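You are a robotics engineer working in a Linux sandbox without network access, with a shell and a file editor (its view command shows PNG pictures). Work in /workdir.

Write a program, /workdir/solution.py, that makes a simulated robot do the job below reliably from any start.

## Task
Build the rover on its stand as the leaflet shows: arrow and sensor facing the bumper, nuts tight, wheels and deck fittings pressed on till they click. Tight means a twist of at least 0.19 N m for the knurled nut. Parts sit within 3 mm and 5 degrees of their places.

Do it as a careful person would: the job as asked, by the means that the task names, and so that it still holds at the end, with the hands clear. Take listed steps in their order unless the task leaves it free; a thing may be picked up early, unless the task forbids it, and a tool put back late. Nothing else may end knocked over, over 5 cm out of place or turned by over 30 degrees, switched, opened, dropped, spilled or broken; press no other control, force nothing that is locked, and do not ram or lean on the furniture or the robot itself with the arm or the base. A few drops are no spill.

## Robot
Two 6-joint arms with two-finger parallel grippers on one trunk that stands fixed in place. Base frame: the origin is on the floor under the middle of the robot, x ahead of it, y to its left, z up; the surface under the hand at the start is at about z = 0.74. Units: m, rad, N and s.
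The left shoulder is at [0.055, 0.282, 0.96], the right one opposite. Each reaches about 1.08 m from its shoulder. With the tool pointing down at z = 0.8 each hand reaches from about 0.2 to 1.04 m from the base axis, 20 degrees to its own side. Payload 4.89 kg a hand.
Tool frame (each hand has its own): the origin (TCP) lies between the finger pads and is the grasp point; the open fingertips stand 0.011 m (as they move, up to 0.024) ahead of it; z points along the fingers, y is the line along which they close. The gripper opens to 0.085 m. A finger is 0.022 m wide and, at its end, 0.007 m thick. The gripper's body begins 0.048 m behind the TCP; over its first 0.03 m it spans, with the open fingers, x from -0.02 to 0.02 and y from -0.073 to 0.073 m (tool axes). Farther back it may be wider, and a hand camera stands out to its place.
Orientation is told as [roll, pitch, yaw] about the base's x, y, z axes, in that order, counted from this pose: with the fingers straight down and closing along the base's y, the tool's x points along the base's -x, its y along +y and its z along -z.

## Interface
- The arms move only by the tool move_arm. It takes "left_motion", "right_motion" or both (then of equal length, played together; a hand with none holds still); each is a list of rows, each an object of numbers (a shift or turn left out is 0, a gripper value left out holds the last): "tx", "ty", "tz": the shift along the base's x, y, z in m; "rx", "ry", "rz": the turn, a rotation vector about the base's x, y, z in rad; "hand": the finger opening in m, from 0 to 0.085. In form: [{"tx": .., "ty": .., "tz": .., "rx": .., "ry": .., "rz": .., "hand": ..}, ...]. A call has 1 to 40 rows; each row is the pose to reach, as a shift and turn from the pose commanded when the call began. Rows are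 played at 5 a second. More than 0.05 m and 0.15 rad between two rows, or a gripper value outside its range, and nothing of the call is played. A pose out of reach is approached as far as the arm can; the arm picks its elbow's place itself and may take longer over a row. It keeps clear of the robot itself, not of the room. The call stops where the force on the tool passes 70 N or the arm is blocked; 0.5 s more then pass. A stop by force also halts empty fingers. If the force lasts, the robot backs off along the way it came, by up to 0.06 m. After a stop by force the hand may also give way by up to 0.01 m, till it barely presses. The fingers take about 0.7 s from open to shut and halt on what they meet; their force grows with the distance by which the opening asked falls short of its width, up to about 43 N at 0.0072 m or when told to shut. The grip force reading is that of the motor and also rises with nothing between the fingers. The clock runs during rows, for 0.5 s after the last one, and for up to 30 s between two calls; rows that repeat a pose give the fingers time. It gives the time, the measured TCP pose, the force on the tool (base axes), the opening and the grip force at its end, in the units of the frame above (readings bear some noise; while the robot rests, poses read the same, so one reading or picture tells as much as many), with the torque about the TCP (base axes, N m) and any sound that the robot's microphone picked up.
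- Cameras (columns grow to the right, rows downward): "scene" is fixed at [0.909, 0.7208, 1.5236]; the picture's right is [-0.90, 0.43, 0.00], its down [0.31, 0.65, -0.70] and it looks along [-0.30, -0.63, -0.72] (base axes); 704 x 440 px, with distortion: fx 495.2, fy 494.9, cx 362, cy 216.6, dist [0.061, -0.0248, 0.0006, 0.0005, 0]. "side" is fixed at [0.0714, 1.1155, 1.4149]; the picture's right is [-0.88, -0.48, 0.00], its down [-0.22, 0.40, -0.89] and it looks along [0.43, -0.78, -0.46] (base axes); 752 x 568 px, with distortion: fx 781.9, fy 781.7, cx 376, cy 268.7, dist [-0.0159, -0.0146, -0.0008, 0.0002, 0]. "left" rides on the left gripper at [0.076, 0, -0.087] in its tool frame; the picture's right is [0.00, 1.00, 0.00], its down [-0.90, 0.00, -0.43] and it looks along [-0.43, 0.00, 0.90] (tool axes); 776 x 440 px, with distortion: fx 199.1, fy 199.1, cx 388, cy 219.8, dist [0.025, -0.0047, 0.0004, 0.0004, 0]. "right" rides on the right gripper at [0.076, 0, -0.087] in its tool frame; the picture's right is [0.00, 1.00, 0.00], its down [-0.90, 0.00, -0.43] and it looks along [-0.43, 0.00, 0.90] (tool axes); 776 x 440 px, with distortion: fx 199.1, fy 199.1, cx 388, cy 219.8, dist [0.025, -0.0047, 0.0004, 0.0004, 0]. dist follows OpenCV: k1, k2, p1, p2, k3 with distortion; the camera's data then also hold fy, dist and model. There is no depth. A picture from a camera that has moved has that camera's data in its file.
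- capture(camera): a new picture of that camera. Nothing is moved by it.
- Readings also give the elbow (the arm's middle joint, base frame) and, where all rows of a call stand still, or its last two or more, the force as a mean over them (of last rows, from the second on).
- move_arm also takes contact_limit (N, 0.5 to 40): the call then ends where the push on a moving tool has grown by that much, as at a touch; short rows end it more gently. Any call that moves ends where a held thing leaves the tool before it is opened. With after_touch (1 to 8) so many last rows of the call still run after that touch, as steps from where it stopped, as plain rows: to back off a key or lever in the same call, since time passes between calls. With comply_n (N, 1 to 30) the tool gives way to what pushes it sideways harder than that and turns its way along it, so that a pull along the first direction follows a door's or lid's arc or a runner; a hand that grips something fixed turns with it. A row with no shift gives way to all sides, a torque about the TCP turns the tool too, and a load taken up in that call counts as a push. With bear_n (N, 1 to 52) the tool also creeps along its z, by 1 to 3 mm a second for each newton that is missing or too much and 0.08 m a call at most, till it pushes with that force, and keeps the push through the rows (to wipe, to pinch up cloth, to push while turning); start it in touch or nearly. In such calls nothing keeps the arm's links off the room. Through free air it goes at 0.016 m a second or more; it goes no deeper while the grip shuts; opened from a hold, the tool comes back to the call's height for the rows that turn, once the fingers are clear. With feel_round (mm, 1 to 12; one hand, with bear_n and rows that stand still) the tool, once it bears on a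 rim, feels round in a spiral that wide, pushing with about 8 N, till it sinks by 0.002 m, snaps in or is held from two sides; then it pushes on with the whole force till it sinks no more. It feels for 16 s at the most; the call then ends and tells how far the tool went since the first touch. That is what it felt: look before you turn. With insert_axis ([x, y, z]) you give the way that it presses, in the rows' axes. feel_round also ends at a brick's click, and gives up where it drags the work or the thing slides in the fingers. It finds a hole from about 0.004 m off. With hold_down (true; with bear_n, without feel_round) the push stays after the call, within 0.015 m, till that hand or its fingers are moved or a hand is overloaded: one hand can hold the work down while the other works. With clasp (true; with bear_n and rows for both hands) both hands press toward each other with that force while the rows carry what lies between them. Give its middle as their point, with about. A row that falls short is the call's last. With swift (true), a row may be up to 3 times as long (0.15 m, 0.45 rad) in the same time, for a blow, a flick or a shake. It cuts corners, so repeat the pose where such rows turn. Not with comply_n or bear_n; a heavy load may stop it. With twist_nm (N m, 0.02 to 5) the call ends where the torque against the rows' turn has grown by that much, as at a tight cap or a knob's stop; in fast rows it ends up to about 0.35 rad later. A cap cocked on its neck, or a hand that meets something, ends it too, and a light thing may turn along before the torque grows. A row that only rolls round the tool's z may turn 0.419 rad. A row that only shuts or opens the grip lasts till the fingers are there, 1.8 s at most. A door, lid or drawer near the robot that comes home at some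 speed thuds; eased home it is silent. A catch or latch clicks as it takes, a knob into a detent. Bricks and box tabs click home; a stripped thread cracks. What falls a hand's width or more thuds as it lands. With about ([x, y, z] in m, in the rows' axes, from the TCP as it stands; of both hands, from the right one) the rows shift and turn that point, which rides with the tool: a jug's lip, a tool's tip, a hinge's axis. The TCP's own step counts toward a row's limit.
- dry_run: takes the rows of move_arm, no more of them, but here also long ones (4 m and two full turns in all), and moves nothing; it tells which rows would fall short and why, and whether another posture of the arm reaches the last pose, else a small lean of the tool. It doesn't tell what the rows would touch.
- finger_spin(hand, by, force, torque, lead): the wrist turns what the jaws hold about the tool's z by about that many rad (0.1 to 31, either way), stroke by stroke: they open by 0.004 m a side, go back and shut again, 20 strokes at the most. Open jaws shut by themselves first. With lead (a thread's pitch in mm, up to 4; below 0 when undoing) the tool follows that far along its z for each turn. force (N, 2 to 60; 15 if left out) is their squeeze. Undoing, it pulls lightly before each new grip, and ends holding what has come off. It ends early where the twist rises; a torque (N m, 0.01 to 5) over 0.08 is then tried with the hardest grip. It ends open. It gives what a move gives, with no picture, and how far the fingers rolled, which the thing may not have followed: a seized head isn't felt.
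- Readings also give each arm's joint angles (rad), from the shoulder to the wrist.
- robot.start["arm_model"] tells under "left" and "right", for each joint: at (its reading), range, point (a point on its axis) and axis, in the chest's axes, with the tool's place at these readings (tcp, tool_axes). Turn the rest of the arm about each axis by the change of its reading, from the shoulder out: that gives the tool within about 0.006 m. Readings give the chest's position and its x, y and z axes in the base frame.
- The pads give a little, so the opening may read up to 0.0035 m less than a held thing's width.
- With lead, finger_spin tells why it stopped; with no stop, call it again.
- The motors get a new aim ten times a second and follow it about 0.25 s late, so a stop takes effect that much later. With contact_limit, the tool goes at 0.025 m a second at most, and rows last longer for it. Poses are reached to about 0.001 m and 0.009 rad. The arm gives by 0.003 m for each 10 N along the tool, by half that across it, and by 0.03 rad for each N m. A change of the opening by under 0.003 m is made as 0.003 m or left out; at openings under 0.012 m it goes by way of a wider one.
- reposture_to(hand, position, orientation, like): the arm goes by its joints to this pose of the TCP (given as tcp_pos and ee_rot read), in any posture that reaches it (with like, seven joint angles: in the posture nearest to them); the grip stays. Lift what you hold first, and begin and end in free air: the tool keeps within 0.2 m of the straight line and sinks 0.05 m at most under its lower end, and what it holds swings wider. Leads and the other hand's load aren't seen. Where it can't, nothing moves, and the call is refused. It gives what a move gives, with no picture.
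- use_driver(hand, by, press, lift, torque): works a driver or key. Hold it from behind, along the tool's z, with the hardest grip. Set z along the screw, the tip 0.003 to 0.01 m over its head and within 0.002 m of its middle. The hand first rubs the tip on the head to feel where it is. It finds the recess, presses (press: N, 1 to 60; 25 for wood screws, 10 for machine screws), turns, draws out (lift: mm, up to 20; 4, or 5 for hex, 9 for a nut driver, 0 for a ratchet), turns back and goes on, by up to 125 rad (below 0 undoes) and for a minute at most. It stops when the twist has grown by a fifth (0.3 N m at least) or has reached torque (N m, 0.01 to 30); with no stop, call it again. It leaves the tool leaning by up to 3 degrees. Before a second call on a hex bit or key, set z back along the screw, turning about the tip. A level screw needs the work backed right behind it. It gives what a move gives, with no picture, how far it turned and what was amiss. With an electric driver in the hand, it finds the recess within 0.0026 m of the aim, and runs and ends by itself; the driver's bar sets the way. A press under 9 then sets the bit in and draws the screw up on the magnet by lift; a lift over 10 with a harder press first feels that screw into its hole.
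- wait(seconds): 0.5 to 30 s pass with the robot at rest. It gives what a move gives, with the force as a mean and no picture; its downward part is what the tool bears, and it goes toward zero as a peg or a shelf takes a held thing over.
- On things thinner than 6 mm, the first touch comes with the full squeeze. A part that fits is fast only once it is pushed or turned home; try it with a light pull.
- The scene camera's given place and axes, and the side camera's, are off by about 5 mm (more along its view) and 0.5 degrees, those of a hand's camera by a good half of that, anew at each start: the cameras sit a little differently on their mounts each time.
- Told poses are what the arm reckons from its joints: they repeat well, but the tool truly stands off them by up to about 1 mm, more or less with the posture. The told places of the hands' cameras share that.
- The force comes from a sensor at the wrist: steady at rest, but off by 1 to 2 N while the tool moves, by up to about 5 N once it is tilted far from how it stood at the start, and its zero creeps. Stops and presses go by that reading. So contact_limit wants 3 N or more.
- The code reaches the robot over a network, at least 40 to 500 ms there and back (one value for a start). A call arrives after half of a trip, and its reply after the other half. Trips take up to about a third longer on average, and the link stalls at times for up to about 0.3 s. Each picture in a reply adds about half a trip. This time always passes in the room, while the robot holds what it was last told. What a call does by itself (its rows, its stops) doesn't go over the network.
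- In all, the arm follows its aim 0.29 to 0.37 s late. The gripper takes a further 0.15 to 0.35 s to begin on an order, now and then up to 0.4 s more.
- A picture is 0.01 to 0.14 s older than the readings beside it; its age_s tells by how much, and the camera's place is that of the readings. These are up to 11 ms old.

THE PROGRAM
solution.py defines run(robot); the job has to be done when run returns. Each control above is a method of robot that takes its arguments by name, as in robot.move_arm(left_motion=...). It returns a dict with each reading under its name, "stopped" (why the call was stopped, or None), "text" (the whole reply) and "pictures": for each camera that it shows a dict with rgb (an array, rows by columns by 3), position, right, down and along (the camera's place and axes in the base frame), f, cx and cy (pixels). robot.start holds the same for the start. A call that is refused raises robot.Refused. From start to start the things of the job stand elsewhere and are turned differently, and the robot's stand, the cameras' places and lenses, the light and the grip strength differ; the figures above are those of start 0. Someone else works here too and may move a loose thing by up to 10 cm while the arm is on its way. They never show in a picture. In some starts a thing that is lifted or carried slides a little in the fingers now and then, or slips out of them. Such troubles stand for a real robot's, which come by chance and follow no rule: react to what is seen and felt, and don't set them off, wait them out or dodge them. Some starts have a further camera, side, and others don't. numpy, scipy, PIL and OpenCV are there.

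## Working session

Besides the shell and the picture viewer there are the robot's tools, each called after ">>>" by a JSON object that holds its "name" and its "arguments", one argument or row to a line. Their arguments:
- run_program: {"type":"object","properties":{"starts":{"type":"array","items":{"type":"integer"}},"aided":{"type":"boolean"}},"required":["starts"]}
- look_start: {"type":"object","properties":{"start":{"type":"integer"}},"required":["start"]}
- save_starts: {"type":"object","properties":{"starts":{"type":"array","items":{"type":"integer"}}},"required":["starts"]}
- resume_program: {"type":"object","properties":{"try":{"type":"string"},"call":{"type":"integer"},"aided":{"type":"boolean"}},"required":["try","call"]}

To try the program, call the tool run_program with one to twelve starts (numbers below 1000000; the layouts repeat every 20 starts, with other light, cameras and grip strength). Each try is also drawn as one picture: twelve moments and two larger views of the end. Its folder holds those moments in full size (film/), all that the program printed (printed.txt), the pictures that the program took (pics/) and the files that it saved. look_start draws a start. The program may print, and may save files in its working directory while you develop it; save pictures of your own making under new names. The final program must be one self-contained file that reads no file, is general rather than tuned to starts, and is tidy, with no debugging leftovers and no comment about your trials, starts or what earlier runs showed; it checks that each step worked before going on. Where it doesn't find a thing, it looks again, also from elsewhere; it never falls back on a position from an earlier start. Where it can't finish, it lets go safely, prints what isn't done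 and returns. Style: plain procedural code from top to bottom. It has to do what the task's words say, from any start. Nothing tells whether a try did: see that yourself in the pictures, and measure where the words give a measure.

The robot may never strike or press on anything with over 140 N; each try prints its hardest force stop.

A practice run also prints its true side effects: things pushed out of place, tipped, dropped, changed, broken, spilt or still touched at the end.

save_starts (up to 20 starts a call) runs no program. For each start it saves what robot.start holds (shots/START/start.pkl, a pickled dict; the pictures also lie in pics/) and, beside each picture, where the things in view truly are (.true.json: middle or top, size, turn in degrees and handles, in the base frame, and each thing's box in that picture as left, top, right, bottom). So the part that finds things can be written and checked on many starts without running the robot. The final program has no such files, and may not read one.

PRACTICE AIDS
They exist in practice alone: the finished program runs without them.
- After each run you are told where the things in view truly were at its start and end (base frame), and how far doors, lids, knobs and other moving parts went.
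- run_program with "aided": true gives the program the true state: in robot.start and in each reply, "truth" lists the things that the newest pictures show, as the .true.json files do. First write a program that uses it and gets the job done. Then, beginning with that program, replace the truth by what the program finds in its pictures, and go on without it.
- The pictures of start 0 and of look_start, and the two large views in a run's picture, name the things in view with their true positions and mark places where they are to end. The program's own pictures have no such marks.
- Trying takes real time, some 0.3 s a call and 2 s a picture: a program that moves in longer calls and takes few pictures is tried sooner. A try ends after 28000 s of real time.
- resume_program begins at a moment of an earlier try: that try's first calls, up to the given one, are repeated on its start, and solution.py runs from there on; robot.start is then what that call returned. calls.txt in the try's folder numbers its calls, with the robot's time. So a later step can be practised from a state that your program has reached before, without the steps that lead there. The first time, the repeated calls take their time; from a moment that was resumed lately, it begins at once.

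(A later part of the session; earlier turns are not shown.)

>>> {"name": "run_program", "arguments": {
  "starts": [400,401,403,405,406,407,408,410,411,415,417,418]
}}

```text
start 400: the program ran to its end; ended at 1813 s after 766 calls; force stops 0; side effects: none; picture: runs/028_start400/film.png
truly, at the start (base frame, m): gear motor middle [0.617, 0.277, 0.762], turned -93.0 degrees; gear motor middle [0.702, 0.273, 0.762], turned -93.0 degrees; gear motor middle [0.62, -0.091, 0.762], turned -90.0 degrees; gear motor middle [0.705, -0.091, 0.762], turned -90.0 degrees; battery pack middle [0.566, 0.483, 0.76], turned 156.0 degrees; top deck middle [0.779, 0.319, 0.762], turned -2.0 degrees; rover wheel middle [0.62, 0.375, 0.777], turned 177.0 degrees; rover wheel middle [0.705, 0.372, 0.777], turned 177.0 degrees; rover wheel middle [0.619, -0.19, 0.777], turned 0.0 degrees; rover wheel middle [0.706, -0.19, 0.777], turned 180.0 degrees; knurled nut middle [0.737, -0.235, 0.756], turned -178.0 degrees; knurled nut middle [0.631, -0.235, 0.756], turned 103.0 degrees; controller board middle [0.788, -0.085, 0.764], turned -90.0 degrees; range sensor middle [0.686, -0.311, 0.758], turned -162.0 degrees; stub antenna middle [0.788, -0.24, 0.794], turned -90.0 degrees; signal beacon middle [0.761, 0.03, 0.749], turned -99.0 degrees
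truly, at the end (base frame, m): gear motor middle [0.598, 0.13, 0.779], turned 94.0 degrees; gear motor middle [0.704, 0.127, 0.779], turned 93.0 degrees; gear motor middle [0.596, 0.053, 0.779], turned 82.0 degrees; gear motor middle [0.702, 0.051, 0.779], turned 83.0 degrees; battery pack middle [0.65, 0.09, 0.778], turned 89.0 degrees; top deck middle [0.65, 0.09, 0.796], turned -92.0 degrees; rover wheel middle [0.599, 0.161, 0.779], turned 178.0 degrees; rover wheel middle [0.706, 0.159, 0.779], turned 171.0 degrees; rover wheel middle [0.595, 0.022, 0.779], turned -2.0 degrees; rover wheel middle [0.702, 0.019, 0.779], turned 179.0 degrees; knurled nut middle [0.728, 0.088, 0.808], turned -166.0 degrees; knurled nut middle [0.572, 0.092, 0.808], turned 136.0 degrees; controller board middle [0.652, 0.09, 0.807], turned -92.0 degrees; range sensor middle [0.608, 0.091, 0.83], turned -91.0 degrees; stub antenna middle [0.695, 0.106, 0.837], turned -97.0 degrees; signal beacon middle [0.694, 0.074, 0.811], turned -84.0 degrees
The rover is built.

start 401: the program ran to its end; ended at 2078 s after 806 calls; force stops 0; side effects: none; picture: runs/028_start401/film.png
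truly, at the start (base frame, m): gear motor middle [0.536, 0.162, 0.762], turned -95.0 degrees; gear motor middle [0.62, 0.155, 0.762], turned -95.0 degrees; gear motor middle [0.57, -0.191, 0.762], turned -90.0 degrees; gear motor middle [0.655, -0.191, 0.762], turned -90.0 degrees; battery pack middle [0.699, 0.347, 0.761], turned -97.0 degrees; top deck middle [0.699, 0.197, 0.762], turned -5.0 degrees; rover wheel middle [0.544, 0.261, 0.777], turned 175.0 degrees; rover wheel middle [0.628, 0.253, 0.777], turned 175.0 degrees; rover wheel middle [0.569, -0.29, 0.777], turned 0.0 degrees; rover wheel middle [0.656, -0.29, 0.777], turned 180.0 degrees; knurled nut middle [0.524, -0.38, 0.756], turned 114.0 degrees; knurled nut middle [0.518, -0.125, 0.749], turned 44.0 degrees; controller board middle [0.738, -0.185, 0.764], turned -90.0 degrees; range sensor middle [0.65, -0.338, 0.758], turned 180.0 degrees; stub antenna middle [0.738, -0.34, 0.794], turned -90.0 degrees; signal beacon middle [0.509, -0.449, 0.749], turned -112.0 degrees
truly, at the end (base frame, m): gear motor middle [0.547, 0.028, 0.779], turned 95.0 degrees; gear motor middle [0.653, 0.028, 0.779], turned 96.0 degrees; gear motor middle [0.547, -0.047, 0.779], turned 84.0 degrees; gear motor middle [0.653, -0.048, 0.779], turned 83.0 degrees; battery pack middle [0.6, -0.01, 0.778], turned 90.0 degrees; top deck middle [0.6, -0.01, 0.796], turned -90.0 degrees; rover wheel middle [0.548, 0.06, 0.779], turned -1.0 degrees; rover wheel middle [0.654, 0.06, 0.779], turned 179.0 degrees; rover wheel middle [0.547, -0.079, 0.779], turned 0.0 degrees; rover wheel middle [0.653, -0.08, 0.779], turned -1.0 degrees; knurled nut middle [0.678, -0.01, 0.808], turned 86.0 degrees; knurled nut middle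 [0.522, -0.009, 0.808], turned 85.0 degrees; controller board middle [0.602, -0.01, 0.807], turned -90.0 degrees; range sensor middle [0.558, -0.01, 0.83], turned -90.0 degrees; stub antenna middle [0.644, 0.007, 0.837], turned -99.0 degrees; signal beacon middle [0.644, -0.025, 0.811], turned -162.0 degrees
The rover is built.

start 403: the program ran to its end; ended at 1934 s after 794 calls; force stops 0; side effects: none; picture: runs/028_start403/film.png
truly, at the start (base frame, m): gear motor middle [0.615, 0.216, 0.762], turned -100.0 degrees; gear motor middle [0.699, 0.202, 0.762], turned -100.0 degrees; gear motor middle [0.67, -0.141, 0.762], turned -90.0 degrees; gear motor middle [0.755, -0.141, 0.762], turned -90.0 degrees; battery pack middle [0.656, 0.427, 0.761], turned -82.0 degrees; top deck middle [0.781, 0.238, 0.762], turned -10.0 degrees; rover wheel middle [0.631, 0.314, 0.777], turned 170.0 degrees; rover wheel middle [0.715, 0.3, 0.777], turned 170.0 degrees; rover wheel middle [0.669, -0.24, 0.777], turned 0.0 degrees; rover wheel middle [0.756, -0.24, 0.777], turned 180.0 degrees; knurled nut middle [0.702, -0.376, 0.756], turned -2.0 degrees; knurled nut middle [0.772, -0.3, 0.756], turned 167.0 degrees; controller board middle [0.838, -0.135, 0.764], turned -90.0 degrees; range sensor middle [0.714, -0.3, 0.758], turned 91.0 degrees; stub antenna middle [0.838, -0.29, 0.794], turned -90.0 degrees; signal beacon middle [0.631, -0.353, 0.758], turned 137.0 degrees
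truly, at the end (base frame, m): gear motor middle [0.754, 0.077, 0.779], turned 95.0 degrees; gear motor middle [0.648, 0.078, 0.779], turned 96.0 degrees; gear motor middle [0.647, 0.002, 0.779], turned 85.0 degrees; gear motor middle [0.754, 0.002, 0.779], turned 84.0 degrees; battery pack middle [0.7, 0.039, 0.778], turned -90.0 degrees; top deck middle [0.701, 0.04, 0.796], turned -90.0 degrees; rover wheel middle [0.754, 0.109, 0.779], turned 179.0 degrees; rover wheel middle [0.648, 0.11, 0.779], turned 179.0 degrees; rover wheel middle [0.647, -0.03, 0.779], turned 0.0 degrees; rover wheel middle [0.754, -0.03, 0.779], turned 180.0 degrees; knurled nut middle [0.778, 0.039, 0.808], turned -29.0 degrees; knurled nut middle [0.622, 0.04, 0.808], turned 129.0 degrees; controller board middle [0.703, 0.039, 0.807], turned -90.0 degrees; range sensor middle [0.658, 0.04, 0.83], turned -90.0 degrees; stub antenna middle [0.745, 0.056, 0.837], turned -89.0 degrees; signal beacon middle [0.745, 0.024, 0.811], turned 154.0 degrees
The rover is built.

start 405: the program ran to its end; ended at 2007 s after 820 calls; force stops 0; side effects: none; picture: runs/028_start405/film.png
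truly, at the start (base frame, m): gear motor middle [0.661, 0.193, 0.762], turned -81.0 degrees; gear motor middle [0.745, 0.206, 0.762], turned -81.0 degrees; gear motor middle [0.67, -0.141, 0.762], turned -90.0 degrees; gear motor middle [0.755, -0.141, 0.762], turned -90.0 degrees; battery pack middle [0.725, 0.398, 0.761], turned 124.0 degrees; top deck middle [0.811, 0.266, 0.762], turned 9.0 degrees; rover wheel middle [0.645, 0.29, 0.777], turned -171.0 degrees; rover wheel middle [0.729, 0.304, 0.777], turned -171.0 degrees; rover wheel middle [0.669, -0.24, 0.777], turned 0.0 degrees; rover wheel middle [0.756, -0.24, 0.777], turned 180.0 degrees; knurled nut middle [0.64, -0.329, 0.756], turned 79.0 degrees; knurled nut middle [0.888, -0.382, 0.751], turned -178.0 degrees; controller board middle [0.745, -0.367, 0.762], turned -15.0 degrees; range sensor middle [0.901, -0.283, 0.752], turned -12.0 degrees; stub antenna middle [0.838, -0.29, 0.794], turned -90.0 degrees; signal beacon middle [0.595, -0.251, 0.749], turned 152.0 degrees
truly, at the end (base frame, m): gear motor middle [0.648, 0.078, 0.779], turned 96.0 degrees; gear motor middle [0.754, 0.078, 0.779], turned 96.0 degrees; gear motor middle [0.647, 0.002, 0.779], turned 85.0 degrees; gear motor middle [0.753, 0.002, 0.779], turned 84.0 degrees; battery pack middle [0.7, 0.04, 0.778], turned 90.0 degrees; top deck middle [0.701, 0.041, 0.796], turned -90.0 degrees; rover wheel middle [0.648, 0.11, 0.779], turned 180.0 degrees; rover wheel middle [0.754, 0.11, 0.779], turned 179.0 degrees; rover wheel middle [0.648, -0.03, 0.779], turned 1.0 degrees; rover wheel middle [0.754, -0.03, 0.779], turned 1.0 degrees; knurled nut middle [0.622, 0.04, 0.808], turned 60.0 degrees; knurled nut middle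 [0.778, 0.04, 0.808], turned 166.0 degrees; controller board middle [0.702, 0.041, 0.807], turned -90.0 degrees; range sensor middle [0.658, 0.041, 0.83], turned -89.0 degrees; stub antenna middle [0.744, 0.058, 0.837], turned -84.0 degrees; signal beacon middle [0.745, 0.026, 0.811], turned 163.0 degrees
The rover is built.

start 406: the program ran to its end; ended at 2150 s after 823 calls; force stops 0; side effects: none; picture: runs/028_start406/film.png
truly, at the start (base frame, m): gear motor middle [0.6, 0.29, 0.762], turned -85.0 degrees; gear motor middle [0.685, 0.299, 0.762], turned -85.0 degrees; gear motor middle [0.62, -0.041, 0.762], turned -90.0 degrees; gear motor middle [0.705, -0.041, 0.762], turned -90.0 degrees; battery pack middle [0.572, 0.49, 0.761], turned 117.0 degrees; top deck middle [0.754, 0.355, 0.762], turned 6.0 degrees; rover wheel middle [0.589, 0.388, 0.777], turned -174.0 degrees; rover wheel middle [0.674, 0.397, 0.777], turned -174.0 degrees; rover wheel middle [0.619, -0.14, 0.777], turned 0.0 degrees; rover wheel middle [0.706, -0.14, 0.777], turned 180.0 degrees; knurled nut middle [0.698, -0.193, 0.756], turned 118.0 degrees; knurled nut middle [0.621, -0.294, 0.751], turned 48.0 degrees; controller board middle [0.756, 0.001, 0.763], turned 175.0 degrees; range sensor middle [0.786, -0.123, 0.787], turned -90.0 degrees; stub antenna middle [0.788, -0.19, 0.794], turned -90.0 degrees; signal beacon middle [0.861, -0.286, 0.749], turned -17.0 degrees
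truly, at the end (base frame, m): gear motor middle [0.598, 0.179, 0.779], turned 95.0 degrees; gear motor middle [0.704, 0.177, 0.779], turned 95.0 degrees; gear motor middle [0.596, 0.103, 0.779], turned 82.0 degrees; gear motor middle [0.702, 0.101, 0.779], turned 82.0 degrees; battery pack middle [0.649, 0.14, 0.778], turned 89.0 degrees; top deck middle [0.65, 0.14, 0.796], turned -91.0 degrees; rover wheel middle [0.598, 0.211, 0.779], turned 178.0 degrees; rover wheel middle [0.704, 0.209, 0.779], turned 179.0 degrees; rover wheel middle [0.595, 0.071, 0.779], turned -1.0 degrees; rover wheel middle [0.701, 0.069, 0.779], turned 179.0 degrees; knurled nut middle [0.572, 0.142, 0.808], turned 43.0 degrees; knurled nut middle [0.728, 0.139, 0.808], turned 127.0 degrees; controller board middle [0.652, 0.14, 0.807], turned -92.0 degrees; range sensor middle [0.607, 0.141, 0.83], turned -91.0 degrees; stub antenna middle [0.694, 0.156, 0.837], turned -94.0 degrees; signal beacon middle [0.693, 0.124, 0.811], turned 157.0 degrees
The motor has slipped out of the left hand.
The rover is built.

start 407: the program ran to its end; ended at 1758 s after 777 calls; force stops 0; side effects: none; picture: runs/028_start407/film.png
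truly, at the start (base frame, m): gear motor middle [0.624, 0.211, 0.762], turned -88.0 degrees; gear motor middle [0.709, 0.215, 0.762], turned -88.0 degrees; gear motor middle [0.62, -0.141, 0.762], turned -90.0 degrees; gear motor middle [0.705, -0.141, 0.762], turned -90.0 degrees; battery pack middle [0.61, 0.361, 0.761], turned -156.0 degrees; top deck middle [0.781, 0.268, 0.762], turned 3.0 degrees; rover wheel middle [0.618, 0.309, 0.777], turned -177.0 degrees; rover wheel middle [0.703, 0.314, 0.777], turned -177.0 degrees; rover wheel middle [0.619, -0.24, 0.777], turned 0.0 degrees; rover wheel middle [0.706, -0.24, 0.777], turned 180.0 degrees; knurled nut middle [0.6, -0.394, 0.749], turned -8.0 degrees; knurled nut middle [0.722, -0.293, 0.756], turned 55.0 degrees; controller board middle [0.788, -0.135, 0.764], turned -90.0 degrees; range sensor middle [0.552, -0.201, 0.753], turned 148.0 degrees; stub antenna middle [0.788, -0.29, 0.794], turned -90.0 degrees; signal beacon middle [0.613, -0.281, 0.758], turned 136.0 degrees
truly, at the end (base frame, m): gear motor middle [0.597, 0.079, 0.779], turned 95.0 degrees; gear motor middle [0.704, 0.078, 0.779], turned 95.0 degrees; gear motor middle [0.597, 0.003, 0.779], turned 83.0 degrees; gear motor middle [0.704, 0.002, 0.779], turned 84.0 degrees; battery pack middle [0.651, 0.04, 0.778], turned -90.0 degrees; top deck middle [0.651, 0.04, 0.796], turned -90.0 degrees; rover wheel middle [0.598, 0.11, 0.779], turned 179.0 degrees; rover wheel middle [0.704, 0.11, 0.779], turned 179.0 degrees; rover wheel middle [0.597, -0.029, 0.779], turned 0.0 degrees; rover wheel middle [0.704, -0.03, 0.779], turned 180.0 degrees; knurled nut middle [0.728, 0.04, 0.808], turned -26.0 degrees; knurled nut middle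 [0.572, 0.041, 0.808], turned 88.0 degrees; controller board middle [0.652, 0.04, 0.807], turned -91.0 degrees; range sensor middle [0.608, 0.041, 0.83], turned -90.0 degrees; stub antenna middle [0.695, 0.057, 0.837], turned -97.0 degrees; signal beacon middle [0.694, 0.025, 0.811], turned -63.0 degrees
The rover is built.

start 408: the program ran to its end; ended at 2027 s after 824 calls; force stops 0; side effects: none; picture: runs/028_start408/film.png
truly, at the start (base frame, m): gear motor middle [0.57, 0.271, 0.762], turned -91.0 degrees; gear motor middle [0.655, 0.271, 0.762], turned -91.0 degrees; gear motor middle [0.57, -0.091, 0.762], turned -90.0 degrees; gear motor middle [0.655, -0.091, 0.762], turned -90.0 degrees; battery pack middle [0.524, 0.479, 0.761], turned 128.0 degrees; top deck middle [0.73, 0.32, 0.762], turned 0.0 degrees; rover wheel middle [0.569, 0.37, 0.777], turned 180.0 degrees; rover wheel middle [0.654, 0.37, 0.777], turned 180.0 degrees; rover wheel middle [0.569, -0.19, 0.777], turned 0.0 degrees; rover wheel middle [0.656, -0.19, 0.777], turned 180.0 degrees; knurled nut middle [0.788, -0.325, 0.751], turned -168.0 degrees; knurled nut middle [0.698, -0.344, 0.751], turned -155.0 degrees; controller board middle [0.714, -0.047, 0.764], turned 143.0 degrees; range sensor middle [0.774, -0.208, 0.761], turned 69.0 degrees; stub antenna middle [0.738, -0.24, 0.794], turned -90.0 degrees; signal beacon middle [0.64, -0.228, 0.758], turned 55.0 degrees
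truly, at the end (base frame, m): gear motor middle [0.548, 0.128, 0.779], turned 95.0 degrees; gear motor middle [0.654, 0.127, 0.779], turned 95.0 degrees; gear motor middle [0.546, 0.052, 0.779], turned 83.0 degrees; gear motor middle [0.653, 0.051, 0.779], turned 84.0 degrees; battery pack middle [0.6, 0.09, 0.778], turned 89.0 degrees; top deck middle [0.6, 0.089, 0.796], turned -91.0 degrees; rover wheel middle [0.549, 0.16, 0.779], turned 178.0 degrees; rover wheel middle [0.655, 0.159, 0.779], turned 179.0 degrees; rover wheel middle [0.546, 0.02, 0.779], turned -1.0 degrees; rover wheel middle [0.653, 0.019, 0.779], turned -180.0 degrees; knurled nut middle [0.678, 0.088, 0.808], turned -35.0 degrees; knurled nut middle [0.522, 0.091, 0.808], turned 31.0 degrees; controller board middle [0.602, 0.089, 0.807], turned -91.0 degrees; range sensor middle [0.557, 0.09, 0.83], turned -91.0 degrees; stub antenna middle [0.644, 0.106, 0.837], turned -108.0 degrees; signal beacon middle [0.644, 0.074, 0.811], turned -62.0 degrees
The rover is built.

start 410: the program ran to its end; ended at 1847 s after 780 calls; force stops 0; side effects: none; picture: runs/028_start410/film.png
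truly, at the start (base frame, m): gear motor middle [0.544, 0.212, 0.762], turned -88.0 degrees; gear motor middle [0.629, 0.217, 0.762], turned -88.0 degrees; gear motor middle [0.566, -0.135, 0.762], turned -88.0 degrees; gear motor middle [0.651, -0.132, 0.762], turned -88.0 degrees; battery pack middle [0.589, 0.384, 0.761], turned 156.0 degrees; top deck middle [0.701, 0.269, 0.762], turned 3.0 degrees; rover wheel middle [0.538, 0.311, 0.777], turned -177.0 degrees; rover wheel middle [0.623, 0.315, 0.777], turned -177.0 degrees; rover wheel middle [0.569, -0.234, 0.777], turned 2.0 degrees; rover wheel middle [0.656, -0.23, 0.777], turned -178.0 degrees; knurled nut middle [0.789, -0.18, 0.749], turned 67.0 degrees; knurled nut middle [0.701, -0.357, 0.756], turned 14.0 degrees; controller board middle [0.734, -0.122, 0.764], turned -88.0 degrees; range sensor middle [0.735, -0.21, 0.787], turned -88.0 degrees; stub antenna middle [0.74, -0.277, 0.794], turned -88.0 degrees; signal beacon middle [0.635, -0.273, 0.758], turned 107.0 degrees
truly, at the end (base frame, m): gear motor middle [0.548, 0.079, 0.779], turned 95.0 degrees; gear motor middle [0.654, 0.078, 0.779], turned 95.0 degrees; gear motor middle [0.653, 0.003, 0.779], turned 81.0 degrees; gear motor middle [0.547, 0.003, 0.779], turned 82.0 degrees; battery pack middle [0.6, 0.041, 0.778], turned 90.0 degrees; top deck middle [0.601, 0.041, 0.796], turned -90.0 degrees; rover wheel middle [0.548, 0.111, 0.779], turned 179.0 degrees; rover wheel middle [0.654, 0.11, 0.779], turned 179.0 degrees; rover wheel middle [0.547, -0.029, 0.779], turned 1.0 degrees; rover wheel middle [0.653, -0.029, 0.779], turned 180.0 degrees; knurled nut middle [0.523, 0.041, 0.808], turned 76.0 degrees; knurled nut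 middle [0.678, 0.04, 0.808], turned -52.0 degrees; controller board middle [0.603, 0.041, 0.807], turned -90.0 degrees; range sensor middle [0.558, 0.041, 0.83], turned -91.0 degrees; stub antenna middle [0.645, 0.058, 0.837], turned -90.0 degrees; signal beacon middle [0.644, 0.026, 0.811], turned -68.0 degrees
The rover is built.

start 411: the program ran to its end; ended at 1937 s after 807 calls; force stops 0; side effects: none; picture: runs/028_start411/film.png
truly, at the start (base frame, m): gear motor middle [0.626, 0.206, 0.762], turned -94.0 degrees; gear motor middle [0.71, 0.2, 0.762], turned -94.0 degrees; gear motor middle [0.67, -0.141, 0.762], turned -90.0 degrees; gear motor middle [0.755, -0.141, 0.762], turned -90.0 degrees; battery pack middle [0.729, 0.412, 0.761], turned -121.0 degrees; top deck middle [0.789, 0.244, 0.762], turned -4.0 degrees; rover wheel middle [0.632, 0.305, 0.777], turned 176.0 degrees; rover wheel middle [0.717, 0.299, 0.777], turned 176.0 degrees; rover wheel middle [0.669, -0.24, 0.777], turned 0.0 degrees; rover wheel middle [0.756, -0.24, 0.777], turned 180.0 degrees; knurled nut middle [0.681, -0.305, 0.756], turned 96.0 degrees; knurled nut middle [0.786, -0.362, 0.756], turned 130.0 degrees; controller board middle [0.838, -0.135, 0.764], turned -90.0 degrees; range sensor middle [0.606, -0.374, 0.75], turned 21.0 degrees; stub antenna middle [0.838, -0.29, 0.794], turned -90.0 degrees; signal beacon middle [0.913, -0.258, 0.749], turned -164.0 degrees
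truly, at the end (base frame, m): gear motor middle [0.647, 0.078, 0.779], turned 96.0 degrees; gear motor middle [0.754, 0.079, 0.779], turned 95.0 degrees; gear motor middle [0.648, 0.002, 0.779], turned 84.0 degrees; gear motor middle [0.753, 0.003, 0.779], turned 84.0 degrees; battery pack middle [0.701, 0.04, 0.778], turned -90.0 degrees; top deck middle [0.701, 0.04, 0.796], turned -90.0 degrees; rover wheel middle [0.647, 0.11, 0.779], turned 180.0 degrees; rover wheel middle [0.754, 0.11, 0.779], turned 179.0 degrees; rover wheel middle [0.648, -0.029, 0.779], turned 0.0 degrees; rover wheel middle [0.754, -0.029, 0.779], turned 180.0 degrees; knurled nut middle [0.622, 0.041, 0.808], turned 125.0 degrees; knurled nut middle [0.778, 0.041, 0.808], turned 150.0 degrees; controller board middle [0.702, 0.04, 0.807], turned -89.0 degrees; range sensor middle [0.658, 0.04, 0.83], turned -90.0 degrees; stub antenna middle [0.745, 0.057, 0.837], turned -90.0 degrees; signal beacon middle [0.745, 0.025, 0.811], turned 29.0 degrees
The sensor has slipped out of the right hand.
The rover is built.

start 415: the program ran to its end; ended at 1928 s after 822 calls; force stops 0; side effects: none; picture: runs/028_start415/film.png
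truly, at the start (base frame, m): gear motor middle [0.64, 0.241, 0.762], turned -88.0 degrees; gear motor middle [0.725, 0.245, 0.762], turned -88.0 degrees; gear motor middle [0.67, -0.091, 0.762], turned -89.0 degrees; gear motor middle [0.755, -0.091, 0.762], turned -89.0 degrees; battery pack middle [0.665, 0.464, 0.761], turned -173.0 degrees; top deck middle [0.798, 0.296, 0.762], turned 2.0 degrees; rover wheel middle [0.635, 0.34, 0.777], turned -178.0 degrees; rover wheel middle [0.72, 0.343, 0.777], turned -178.0 degrees; rover wheel middle [0.669, -0.19, 0.777], turned 0.0 degrees; rover wheel middle [0.754, -0.19, 0.777], turned 0.0 degrees; knurled nut middle [0.7, -0.255, 0.756], turned -103.0 degrees; knurled nut middle [0.623, -0.267, 0.756], turned 75.0 degrees; controller board middle [0.861, -0.019, 0.756], turned 91.0 degrees; range sensor middle [0.602, -0.067, 0.755], turned 100.0 degrees; stub antenna middle [0.838, -0.24, 0.794], turned -90.0 degrees; signal beacon middle [0.923, -0.251, 0.749], turned -165.0 degrees
truly, at the end (base frame, m): gear motor middle [0.648, 0.129, 0.779], turned 94.0 degrees; gear motor middle [0.754, 0.127, 0.779], turned 95.0 degrees; gear motor middle [0.647, 0.053, 0.779], turned 83.0 degrees; gear motor middle [0.752, 0.052, 0.779], turned 83.0 degrees; battery pack middle [0.7, 0.09, 0.778], turned -91.0 degrees; top deck middle [0.7, 0.09, 0.796], turned -91.0 degrees; rover wheel middle [0.649, 0.161, 0.779], turned 177.0 degrees; rover wheel middle [0.754, 0.159, 0.779], turned 179.0 degrees; rover wheel middle [0.647, 0.021, 0.779], turned 180.0 degrees; rover wheel middle [0.752, 0.02, 0.779], turned -1.0 degrees; knurled nut middle [0.622, 0.091, 0.808], turned -133.0 degrees; knurled nut middle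 [0.778, 0.089, 0.808], turned 43.0 degrees; controller board middle [0.703, 0.09, 0.807], turned -91.0 degrees; range sensor middle [0.658, 0.09, 0.83], turned -90.0 degrees; stub antenna middle [0.744, 0.107, 0.837], turned -88.0 degrees; signal beacon middle [0.744, 0.075, 0.811], turned -176.0 degrees
The rover is built.

start 417: the program ran to its end; ended at 1890 s after 841 calls; force stops 0; side effects: none; picture: runs/028_start417/film.png
truly, at the start (base frame, m): gear motor middle [0.521, 0.148, 0.762], turned -97.0 degrees; gear motor middle [0.605, 0.139, 0.762], turned -97.0 degrees; gear motor middle [0.57, -0.191, 0.762], turned -90.0 degrees; gear motor middle [0.655, -0.191, 0.762], turned -90.0 degrees; battery pack middle [0.621, 0.304, 0.761], turned -110.0 degrees; top deck middle [0.685, 0.179, 0.762], turned -6.0 degrees; rover wheel middle [0.531, 0.247, 0.777], turned 173.0 degrees; rover wheel middle [0.615, 0.237, 0.777], turned 173.0 degrees; rover wheel middle [0.569, -0.29, 0.777], turned 0.0 degrees; rover wheel middle [0.656, -0.29, 0.777], turned 180.0 degrees; knurled nut middle [0.521, -0.344, 0.756], turned -74.0 degrees; knurled nut middle [0.622, -0.394, 0.756], turned 146.0 degrees; controller board middle [0.734, -0.121, 0.758], turned 102.0 degrees; range sensor middle [0.773, -0.42, 0.758], turned -44.0 degrees; stub antenna middle [0.738, -0.34, 0.794], turned -90.0 degrees; signal beacon middle [0.772, -0.242, 0.758], turned -8.0 degrees
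truly, at the end (base frame, m): gear motor middle [0.546, 0.028, 0.779], turned 96.0 degrees; gear motor middle [0.653, 0.028, 0.779], turned 96.0 degrees; gear motor middle [0.546, -0.047, 0.779], turned 83.0 degrees; gear motor middle [0.652, -0.048, 0.779], turned 83.0 degrees; battery pack middle [0.6, -0.01, 0.778], turned 90.0 degrees; top deck middle [0.6, -0.01, 0.796], turned -90.0 degrees; rover wheel middle [0.547, 0.06, 0.779], turned 179.0 degrees; rover wheel middle [0.653, 0.06, 0.779], turned 179.0 degrees; rover wheel middle [0.546, -0.079, 0.779], turned 0.0 degrees; rover wheel middle [0.652, -0.079, 0.779], turned -180.0 degrees; knurled nut middle [0.522, -0.009, 0.808], turned -99.0 degrees; knurled nut middle [0.678, -0.01, 0.808], turned 113.0 degrees; controller board middle [0.602, -0.01, 0.807], turned -90.0 degrees; range sensor middle [0.557, -0.01, 0.83], turned -90.0 degrees; stub antenna middle [0.644, 0.007, 0.837], turned -100.0 degrees; signal beacon middle [0.644, -0.025, 0.811], turned -81.0 degrees
The deck has slipped out of the left hand.
The sensor has slipped out of the right hand.
The rover is built.

start 418: the program ran to its end; ended at 2112 s after 887 calls; force stops 0; side effects: none; picture: runs/028_start418/film.png
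truly, at the start (base frame, m): gear motor middle [0.696, 0.167, 0.762], turned -95.0 degrees; gear motor middle [0.781, 0.161, 0.762], turned -95.0 degrees; gear motor middle [0.72, -0.191, 0.762], turned -90.0 degrees; gear motor middle [0.805, -0.191, 0.762], turned -90.0 degrees; battery pack middle [0.784, 0.324, 0.761], turned -49.0 degrees; top deck middle [0.859, 0.204, 0.762], turned -4.0 degrees; rover wheel middle [0.703, 0.266, 0.777], turned 176.0 degrees; rover wheel middle [0.787, 0.26, 0.777], turned 176.0 degrees; rover wheel middle [0.719, -0.29, 0.777], turned 0.0 degrees; rover wheel middle [0.806, -0.29, 0.777], turned 180.0 degrees; knurled nut middle [0.691, -0.346, 0.756], turned -36.0 degrees; knurled nut middle [0.789, -0.343, 0.756], turned 144.0 degrees; controller board middle [0.888, -0.185, 0.764], turned -90.0 degrees; range sensor middle [0.853, -0.354, 0.763], turned -156.0 degrees; stub antenna middle [0.888, -0.34, 0.794], turned -90.0 degrees; signal beacon middle [0.671, -0.422, 0.758], turned 86.0 degrees
truly, at the end (base frame, m): gear motor middle [0.697, 0.029, 0.779], turned 95.0 degrees; gear motor middle [0.804, 0.027, 0.779], turned 95.0 degrees; gear motor middle [0.697, -0.047, 0.779], turned 83.0 degrees; gear motor middle [0.803, -0.048, 0.779], turned 83.0 degrees; battery pack middle [0.75, -0.01, 0.778], turned -91.0 degrees; top deck middle [0.75, -0.01, 0.796], turned -91.0 degrees; rover wheel middle [0.698, 0.061, 0.779], turned 179.0 degrees; rover wheel middle [0.805, 0.059, 0.779], turned 179.0 degrees; rover wheel middle [0.696, -0.079, 0.779], turned -1.0 degrees; rover wheel middle [0.802, -0.08, 0.779], turned 179.0 degrees; knurled nut middle [0.672, -0.008, 0.808], turned -89.0 degrees; knurled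 nut middle [0.828, -0.011, 0.808], turned 82.0 degrees; controller board middle [0.752, -0.01, 0.807], turned -91.0 degrees; range sensor middle [0.708, -0.009, 0.83], turned -91.0 degrees; stub antenna middle [0.795, 0.006, 0.837], turned -81.0 degrees; signal beacon middle [0.794, -0.026, 0.811], turned -88.0 degrees
The rover is built.
```

```bash
cd /workdir; cmp solution.py tmp/final_v1.py && echo same; wc solution.py; ls runs | tail -15; ls runs/028_start400 runs/028_start400/film; tail -30 runs/028_start400/printed.txt
```

```text
same
 1936 12852 99654 solution.py
025_start370
026_start370
027_start375
028_start400
028_start401
028_start403
028_start405
028_start406
028_start407
028_start408
028_start410
028_start411
028_start415
028_start417
028_start418
runs/028_start400:
calls.txt
film
film.png
pics
printed.txt
solution.py

runs/028_start400/film:
00_0s.png
01_45s.png
02_84s.png
03_188s.png
04_266s.png
05_372s.png
06_517s.png
07_795s.png
08_1093s.png
09_1351s.png
10_1578s.png
11_1813s.png
The rover is built.
```

View /workdir/runs/028_start400/film.png

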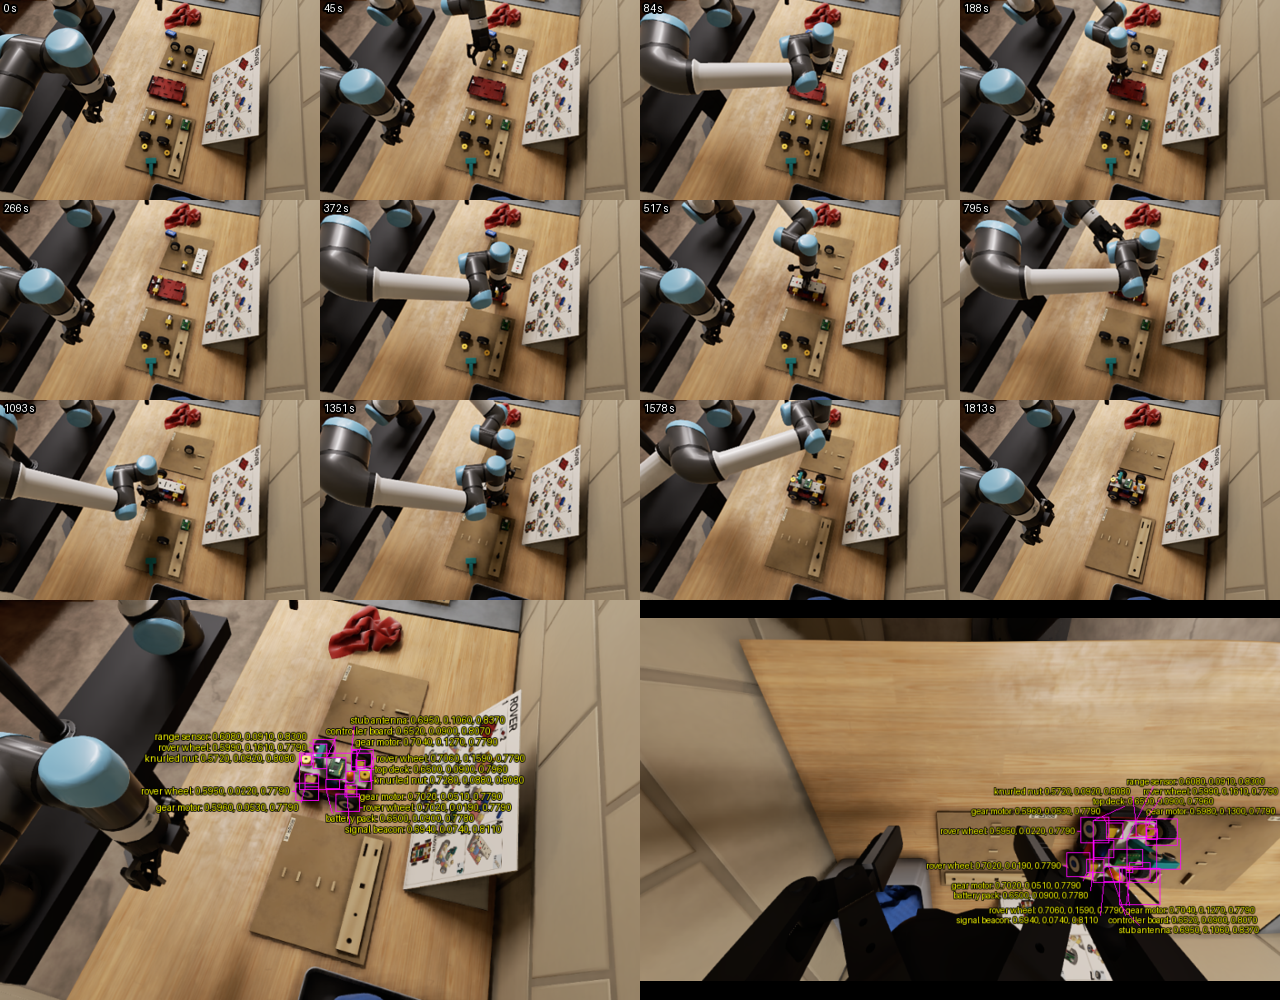

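```bash
cd /workdir; ls runs/028_start400/pics | wc -l; ls runs/028_start400/pics | tail -30; tail -40 runs/028_start400/calls.txt | cut -c1-200
```

```text
388
751_right.json
751_right.png
753_right.json
753_right.png
756_right.json
756_right.png
758_right.json
758_right.png
760_right.json
760_right.png
764_right.json
764_right.png
780_right.json
780_right.png
782_right.json
782_right.png
784_right.json
784_right.png
787_right.json
787_right.png
799_left.json
799_left.png
800_right.json
800_right.png
819_right.json
819_right.png
821_right.json
821_right.png
823_right.json
823_right.png
727 1734.8 s capture
728 1741.2 s move_arm
729 1742.2 s move_arm
730 1742.4 s capture
731 1743.8 s move_arm
732 1746.3 s move_arm
733 1748.3 s move_arm
734 1750.2 s move_arm
735 1752.1 s move_arm
736 1753.1 s move_arm
737 1755.0 s move_arm
738 1760.0 s move_arm
739 1761.4 s move_arm
740 1765.8 s move_arm
741 1766.0 s capture
742 1766.2 s capture
743 1770.3 s move_arm
744 1773.7 s move_arm
745 1775.1 s move_arm
746 1779.9 s move_arm
747 1781.1 s move_arm
748 1782.3 s move_arm
749 1783.5 s move_arm
750 1784.7 s move_arm
751 1785.9 s move_arm
752 1787.1 s move_arm
753 1788.3 s move_arm
754 1789.5 s move_arm
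755 1790.7 s move_arm
756 1791.9 s move_arm
757 1793.1 s move_arm
758 1795.1 s move_arm
759 1796.6 s move_arm
760 1800.0 s move_arm
761 1800.1 s capture
762 1803.1 s move_arm
763 1803.2 s capture
764 1806.2 s move_arm
765 1806.3 s capture
766 1812.5 s move_arm
```

```bash
cd /workdir; sed -n 1,120p solution.py; grep -n "^def " solution.py | wc -l; grep -n "^def " solution.py | tail -70
```

```text
"""Build the rover on its stand, in the order of the leaflet.

The hands' cameras find the chassis and the parts by fitting models of them to the pictures. For each step a grasp is
planned that suits both the part as it lies and its seat; a part that lies badly is laid down anew on the way. Over the
seat, part and rover are measured once more. The part is then felt in, tightened or pressed home, and looked at again.
Lengths are in m and angles in rad, unless it says mm.
"""
from itertools import product

import cv2
import numpy as np
from scipy.linalg import block_diag
from scipy.ndimage import gaussian_filter, maximum_filter
from scipy.spatial.transform import Rotation

MM = 0.001
X, Y, Z = np.eye(3)
TABLE = 0.74
WOOD = np.array([185, 152, 108])

# The materials' colours in hundredths: how often each brightness of SHADES comes up, the redness and the
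# yellowness at that brightness, and the spread of these two. "floor" is the bench and the card trays.
SHADES = (3.0, 3.6, 4.1, 4.5, 4.9, 5.25, 5.6)
COLOURS = {
    "floor": [(0, 1, 10, 34, 41, 9, 1), (26, 31, 25, 23, 21, 13, 3), (17, 50, 42, 37, 35, 25, 6), (4, 7)],
    "black": [(35, 45, 16, 4, 0, 0, 0), (13, 12, 7, 6, 6, 5, 4), (12, 12, 6, 6, 7, 6, 4), (7, 11)],
    "grey": [(8, 12, 25, 33, 20, 2, 0), (8, 7, 7, 6, 4, 3, 2), (8, 7, 7, 5, 2, 1, 0), (6, 10)],
    "white": [(0, 0, 7, 22, 20, 38, 13), (10, 10, 16, 17, 9, 5, 0), (14, 22, 28, 29, 13, 7, -2), (4, 6)],
    "steel": [(0, 3, 8, 19, 38, 22, 10), (8, 10, 12, 15, 9, 4, 1), (12, 20, 25, 26, 13, 5, 1), (5, 7)],
    "red": [(3, 17, 44, 30, 5, 1, 0), (91, 136, 124, 100, 56, 30, 10), (-3, 14, 17, 9, 4, 2, 1), (16, 6)],
    "yellow": [(1, 8, 13, 19, 48, 10, 1), (45, 41, 30, 26, 16, 11, 2), (21, 92, 136, 134, 114, 55, 10), (4, 20)],
    "brass": [(0, 10, 45, 25, 8, 9, 3), (68, 55, 41, 35, 21, 11, 0), (33, 88, 121, 105, 83, 69, 2), (5, 17)],
    "orange": [(0, 4, 24, 52, 15, 4, 1), (79, 81, 76, 61, 44, 29, 5), (57, 75, 122, 140, 72, 32, 10), (6, 20)],
    "green": [(2, 13, 50, 27, 5, 2, 1), (-50, -79, -64, -25, -12, 0, 1), (40, 70, 63, 52, 32, 15, 10), (25, 12)],
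    "teal": [(3, 15, 39, 37, 6, 0, 0), (-35, -88, -115, -106, -46, -20, -5), (21, 12, 5, 3, 6, 4, 3), (20, 5)],
    "blue": [(5, 10, 11, 36, 25, 10, 3), (-10, -23, -37, -60, -35, -7, -2), (-25, -48, -62, -71, -49, -20, -5), (13, 11)],
}
FLOOR = 0


# ---------------------------------------------------------------- poses (4 x 4 matrices)

def pose(at=(0, 0, 0), turn=(0, 0, 0)):
    """Pose from a place and either a rotation vector or a rotation matrix."""
    out = np.eye(4)
    out[:3, :3] = turn if np.ndim(turn) == 2 else Rotation.from_rotvec(turn).as_matrix()
    out[:3, 3] = at
    return out


def inverse(frame):
    return pose(-frame[:3, :3].T @ frame[:3, 3], frame[:3, :3].T)


def apply(frame, points):
    return np.asarray(points) @ frame[:3, :3].T + frame[:3, 3]


def shifted(frame, by):
    return pose(frame[:3, 3] + by, frame[:3, :3])


def nudged(frame, step):
    """The frame shifted by step[:3] and turned about its own origin by step[3:], in base axes."""
    return pose(frame[:3, 3] + step[:3], (Rotation.from_rotvec(step[3:]) * Rotation.from_matrix(frame[:3, :3])).as_matrix())


def turn_about(point, turn):
    """The pose that turns things about a point by a rotation vector."""
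    return pose(point, turn) @ pose(-np.asarray(point))


def step_between(start, end):
    turn = Rotation.from_matrix(end[:3, :3] @ start[:3, :3].T).as_rotvec()
    return np.r_[end[:3, 3] - start[:3, 3], turn]


def length(vector):
    return float(np.linalg.norm(vector))


def unit(vectors):
    return vectors / np.maximum(np.linalg.norm(vectors, axis=-1, keepdims=True), 1e-12)


def angle(a, b):
    return float(np.arccos(np.clip(unit(a) @ unit(b), -1, 1)))


def turn_between(a, b):
    """The rotation vector of the shortest turn from one direction to another."""
    return unit(np.cross(a, b) + 1e-12 * X) * angle(a, b)


# ---------------------------------------------------------------- shapes (given in mm)

def solid(colour, low, high, is_round=False):
    """A convex solid between two rings of corners: its planes and its edges."""
    low, high = np.array(low, float) * MM, np.array(high, float) * MM
    n = len(low)
    this, following = np.arange(n), np.roll(np.arange(n), -1)
    middle = (low.mean(0) + high.mean(0)) / 2
    cap = np.cross(low[1] - low[0], low[2] - low[1])
    normals = unit(np.vstack([np.cross(low[following] - low, high - low), cap, cap]))
    anchors = np.vstack([low, low[0], high[0]])
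    normals *= np.sign(((anchors - middle) * normals).sum(1))[:, None]
    return {"colour": list(COLOURS).index(colour), "normals": normals, "offsets": (normals * anchors).sum(1),
            "corners": np.vstack([low, high]),
            "starts": np.vstack([low, high, low[following]]),
            "ends": np.vstack([low[following], high[following], high[following]]),
            "faces": np.c_[np.tile(this, 3), np.r_[np.full(n, n), np.full(n, n + 1), following]],
            "smooth": np.r_[np.zeros(2 * n, bool), np.full(n, is_round)]}


def prism(colour, outline, span, axis=2, is_round=False, taper=1.0):
    """An outline drawn out along one axis; the outline's coordinates are the two next axes."""
    outline = np.array(outline, float)
    centre = outline.mean(0)
    rings = [np.roll(np.c_[centre + (outline - centre) * scale, np.full(len(outline), level)], axis - 2, 1)
             for scale, level in zip((1.0, taper), span)]
161
1017:def park(job, hand):
1034:def take_view(job, hand):
1042:def viewpoint(job, hand, point, spin, lean, aside, height):
1056:def views_from(job, hand, goals, opening=OPEN):
1060:def look_round(job, hand, thing, count, stances=FROM_ABOVE, rays=()):
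1078:def look_over(job, hand, middle, height=0.26):
1093:def hand_for(job, point):
1097:def mounted_parts(job):
1101:def loose_parts(job, *kinds):
1105:def count_missing(job, kind):
1109:def find_chassis(job):
1124:def find_furniture(job, views):
1141:def fit_cameras(job, views):
1147:def add_trays(job):
1161:def add_parts(job, views, kinds):
1167:def survey(job):
1200:def whole_rover(job):
1208:def carry_along(job, rover, pieces):
1214:def follow_rover(job, views, extras=(), helper=None):
1227:def find_rover(job, hand):
1237:def refit(job, thing, views, thorough=True):
1249:def seems_gone(job, thing, views):
1256:def search(job, kind, middle):
1265:def search_bench(job, kind):
1272:def find_anew(job, part):
1278:def examine(job, hand, part):
1317:def room_on_part(points, tool, opening):
1323:def grasps_of(kind):
1348:def rough_grasps(part):
1370:def spaced_twins(kind, at):
1376:def crowding(job, room):
1381:def stance_cost(job, hand, things, tool, width, reached):
1395:def rate_stances(job, hand, things, kind, tools, widths, places):
1417:def plan_grasp(job, hand, part, places, to_seat=False, grasps=None):
1441:def plan_mounting(job, part, seat):
1448:def rest_poses(job, hand, part, sides=None, over=2 * MM, spots=REST_SPOTS):
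1459:def plan_removal(job, part):
1465:def plan_turning(job, part, seat):
1479:def plan_rough_move(job, part):
1490:def plan_clearing(job, part):
1499:def plan_move(job, part, seat):
1521:def grips(job, hand, width):
1525:def let_go(job, hand, width):
1536:def still_holds(job, hand):
1547:def approach(job, hand, goal, way, distance):
1555:def grip(job, plan, views):
1582:def way_out(job, part):
1595:def lift(job, hand):
1608:def lay_down(job, hand, goal):
1620:def put_aside(job, hand):
1637:def line_up(job, hand, carrier):
1667:def push(job, shifts):
1677:def ease_in(job, hand, goal, way, force):
1691:def bear_on(job, ways, force, steps, clicks=np.inf):
1702:def press_home(job, ways, clicks):
1719:def tighten(job, hand):
1743:def leaflet_steps():
1761:def seat_of(job, step):
1766:def is_seated(job, step, part, slack):
1772:def looks_seated(job, hand, step, part, slack, felt_home):
1787:def seat_stance(job, hand, step, goal):
1793:def enter(job, hand, kind, tool, way):
1807:def make_fast(job, hand, step, clicks):
1814:def insert(job, hand, step, goal):
1839:def install(job, step, plan):
1854:def mount(job, step):
1879:def press_wheels(job, step):
1906:def build(job):
1916:def start_job(robot):
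1926:def run(robot):
```

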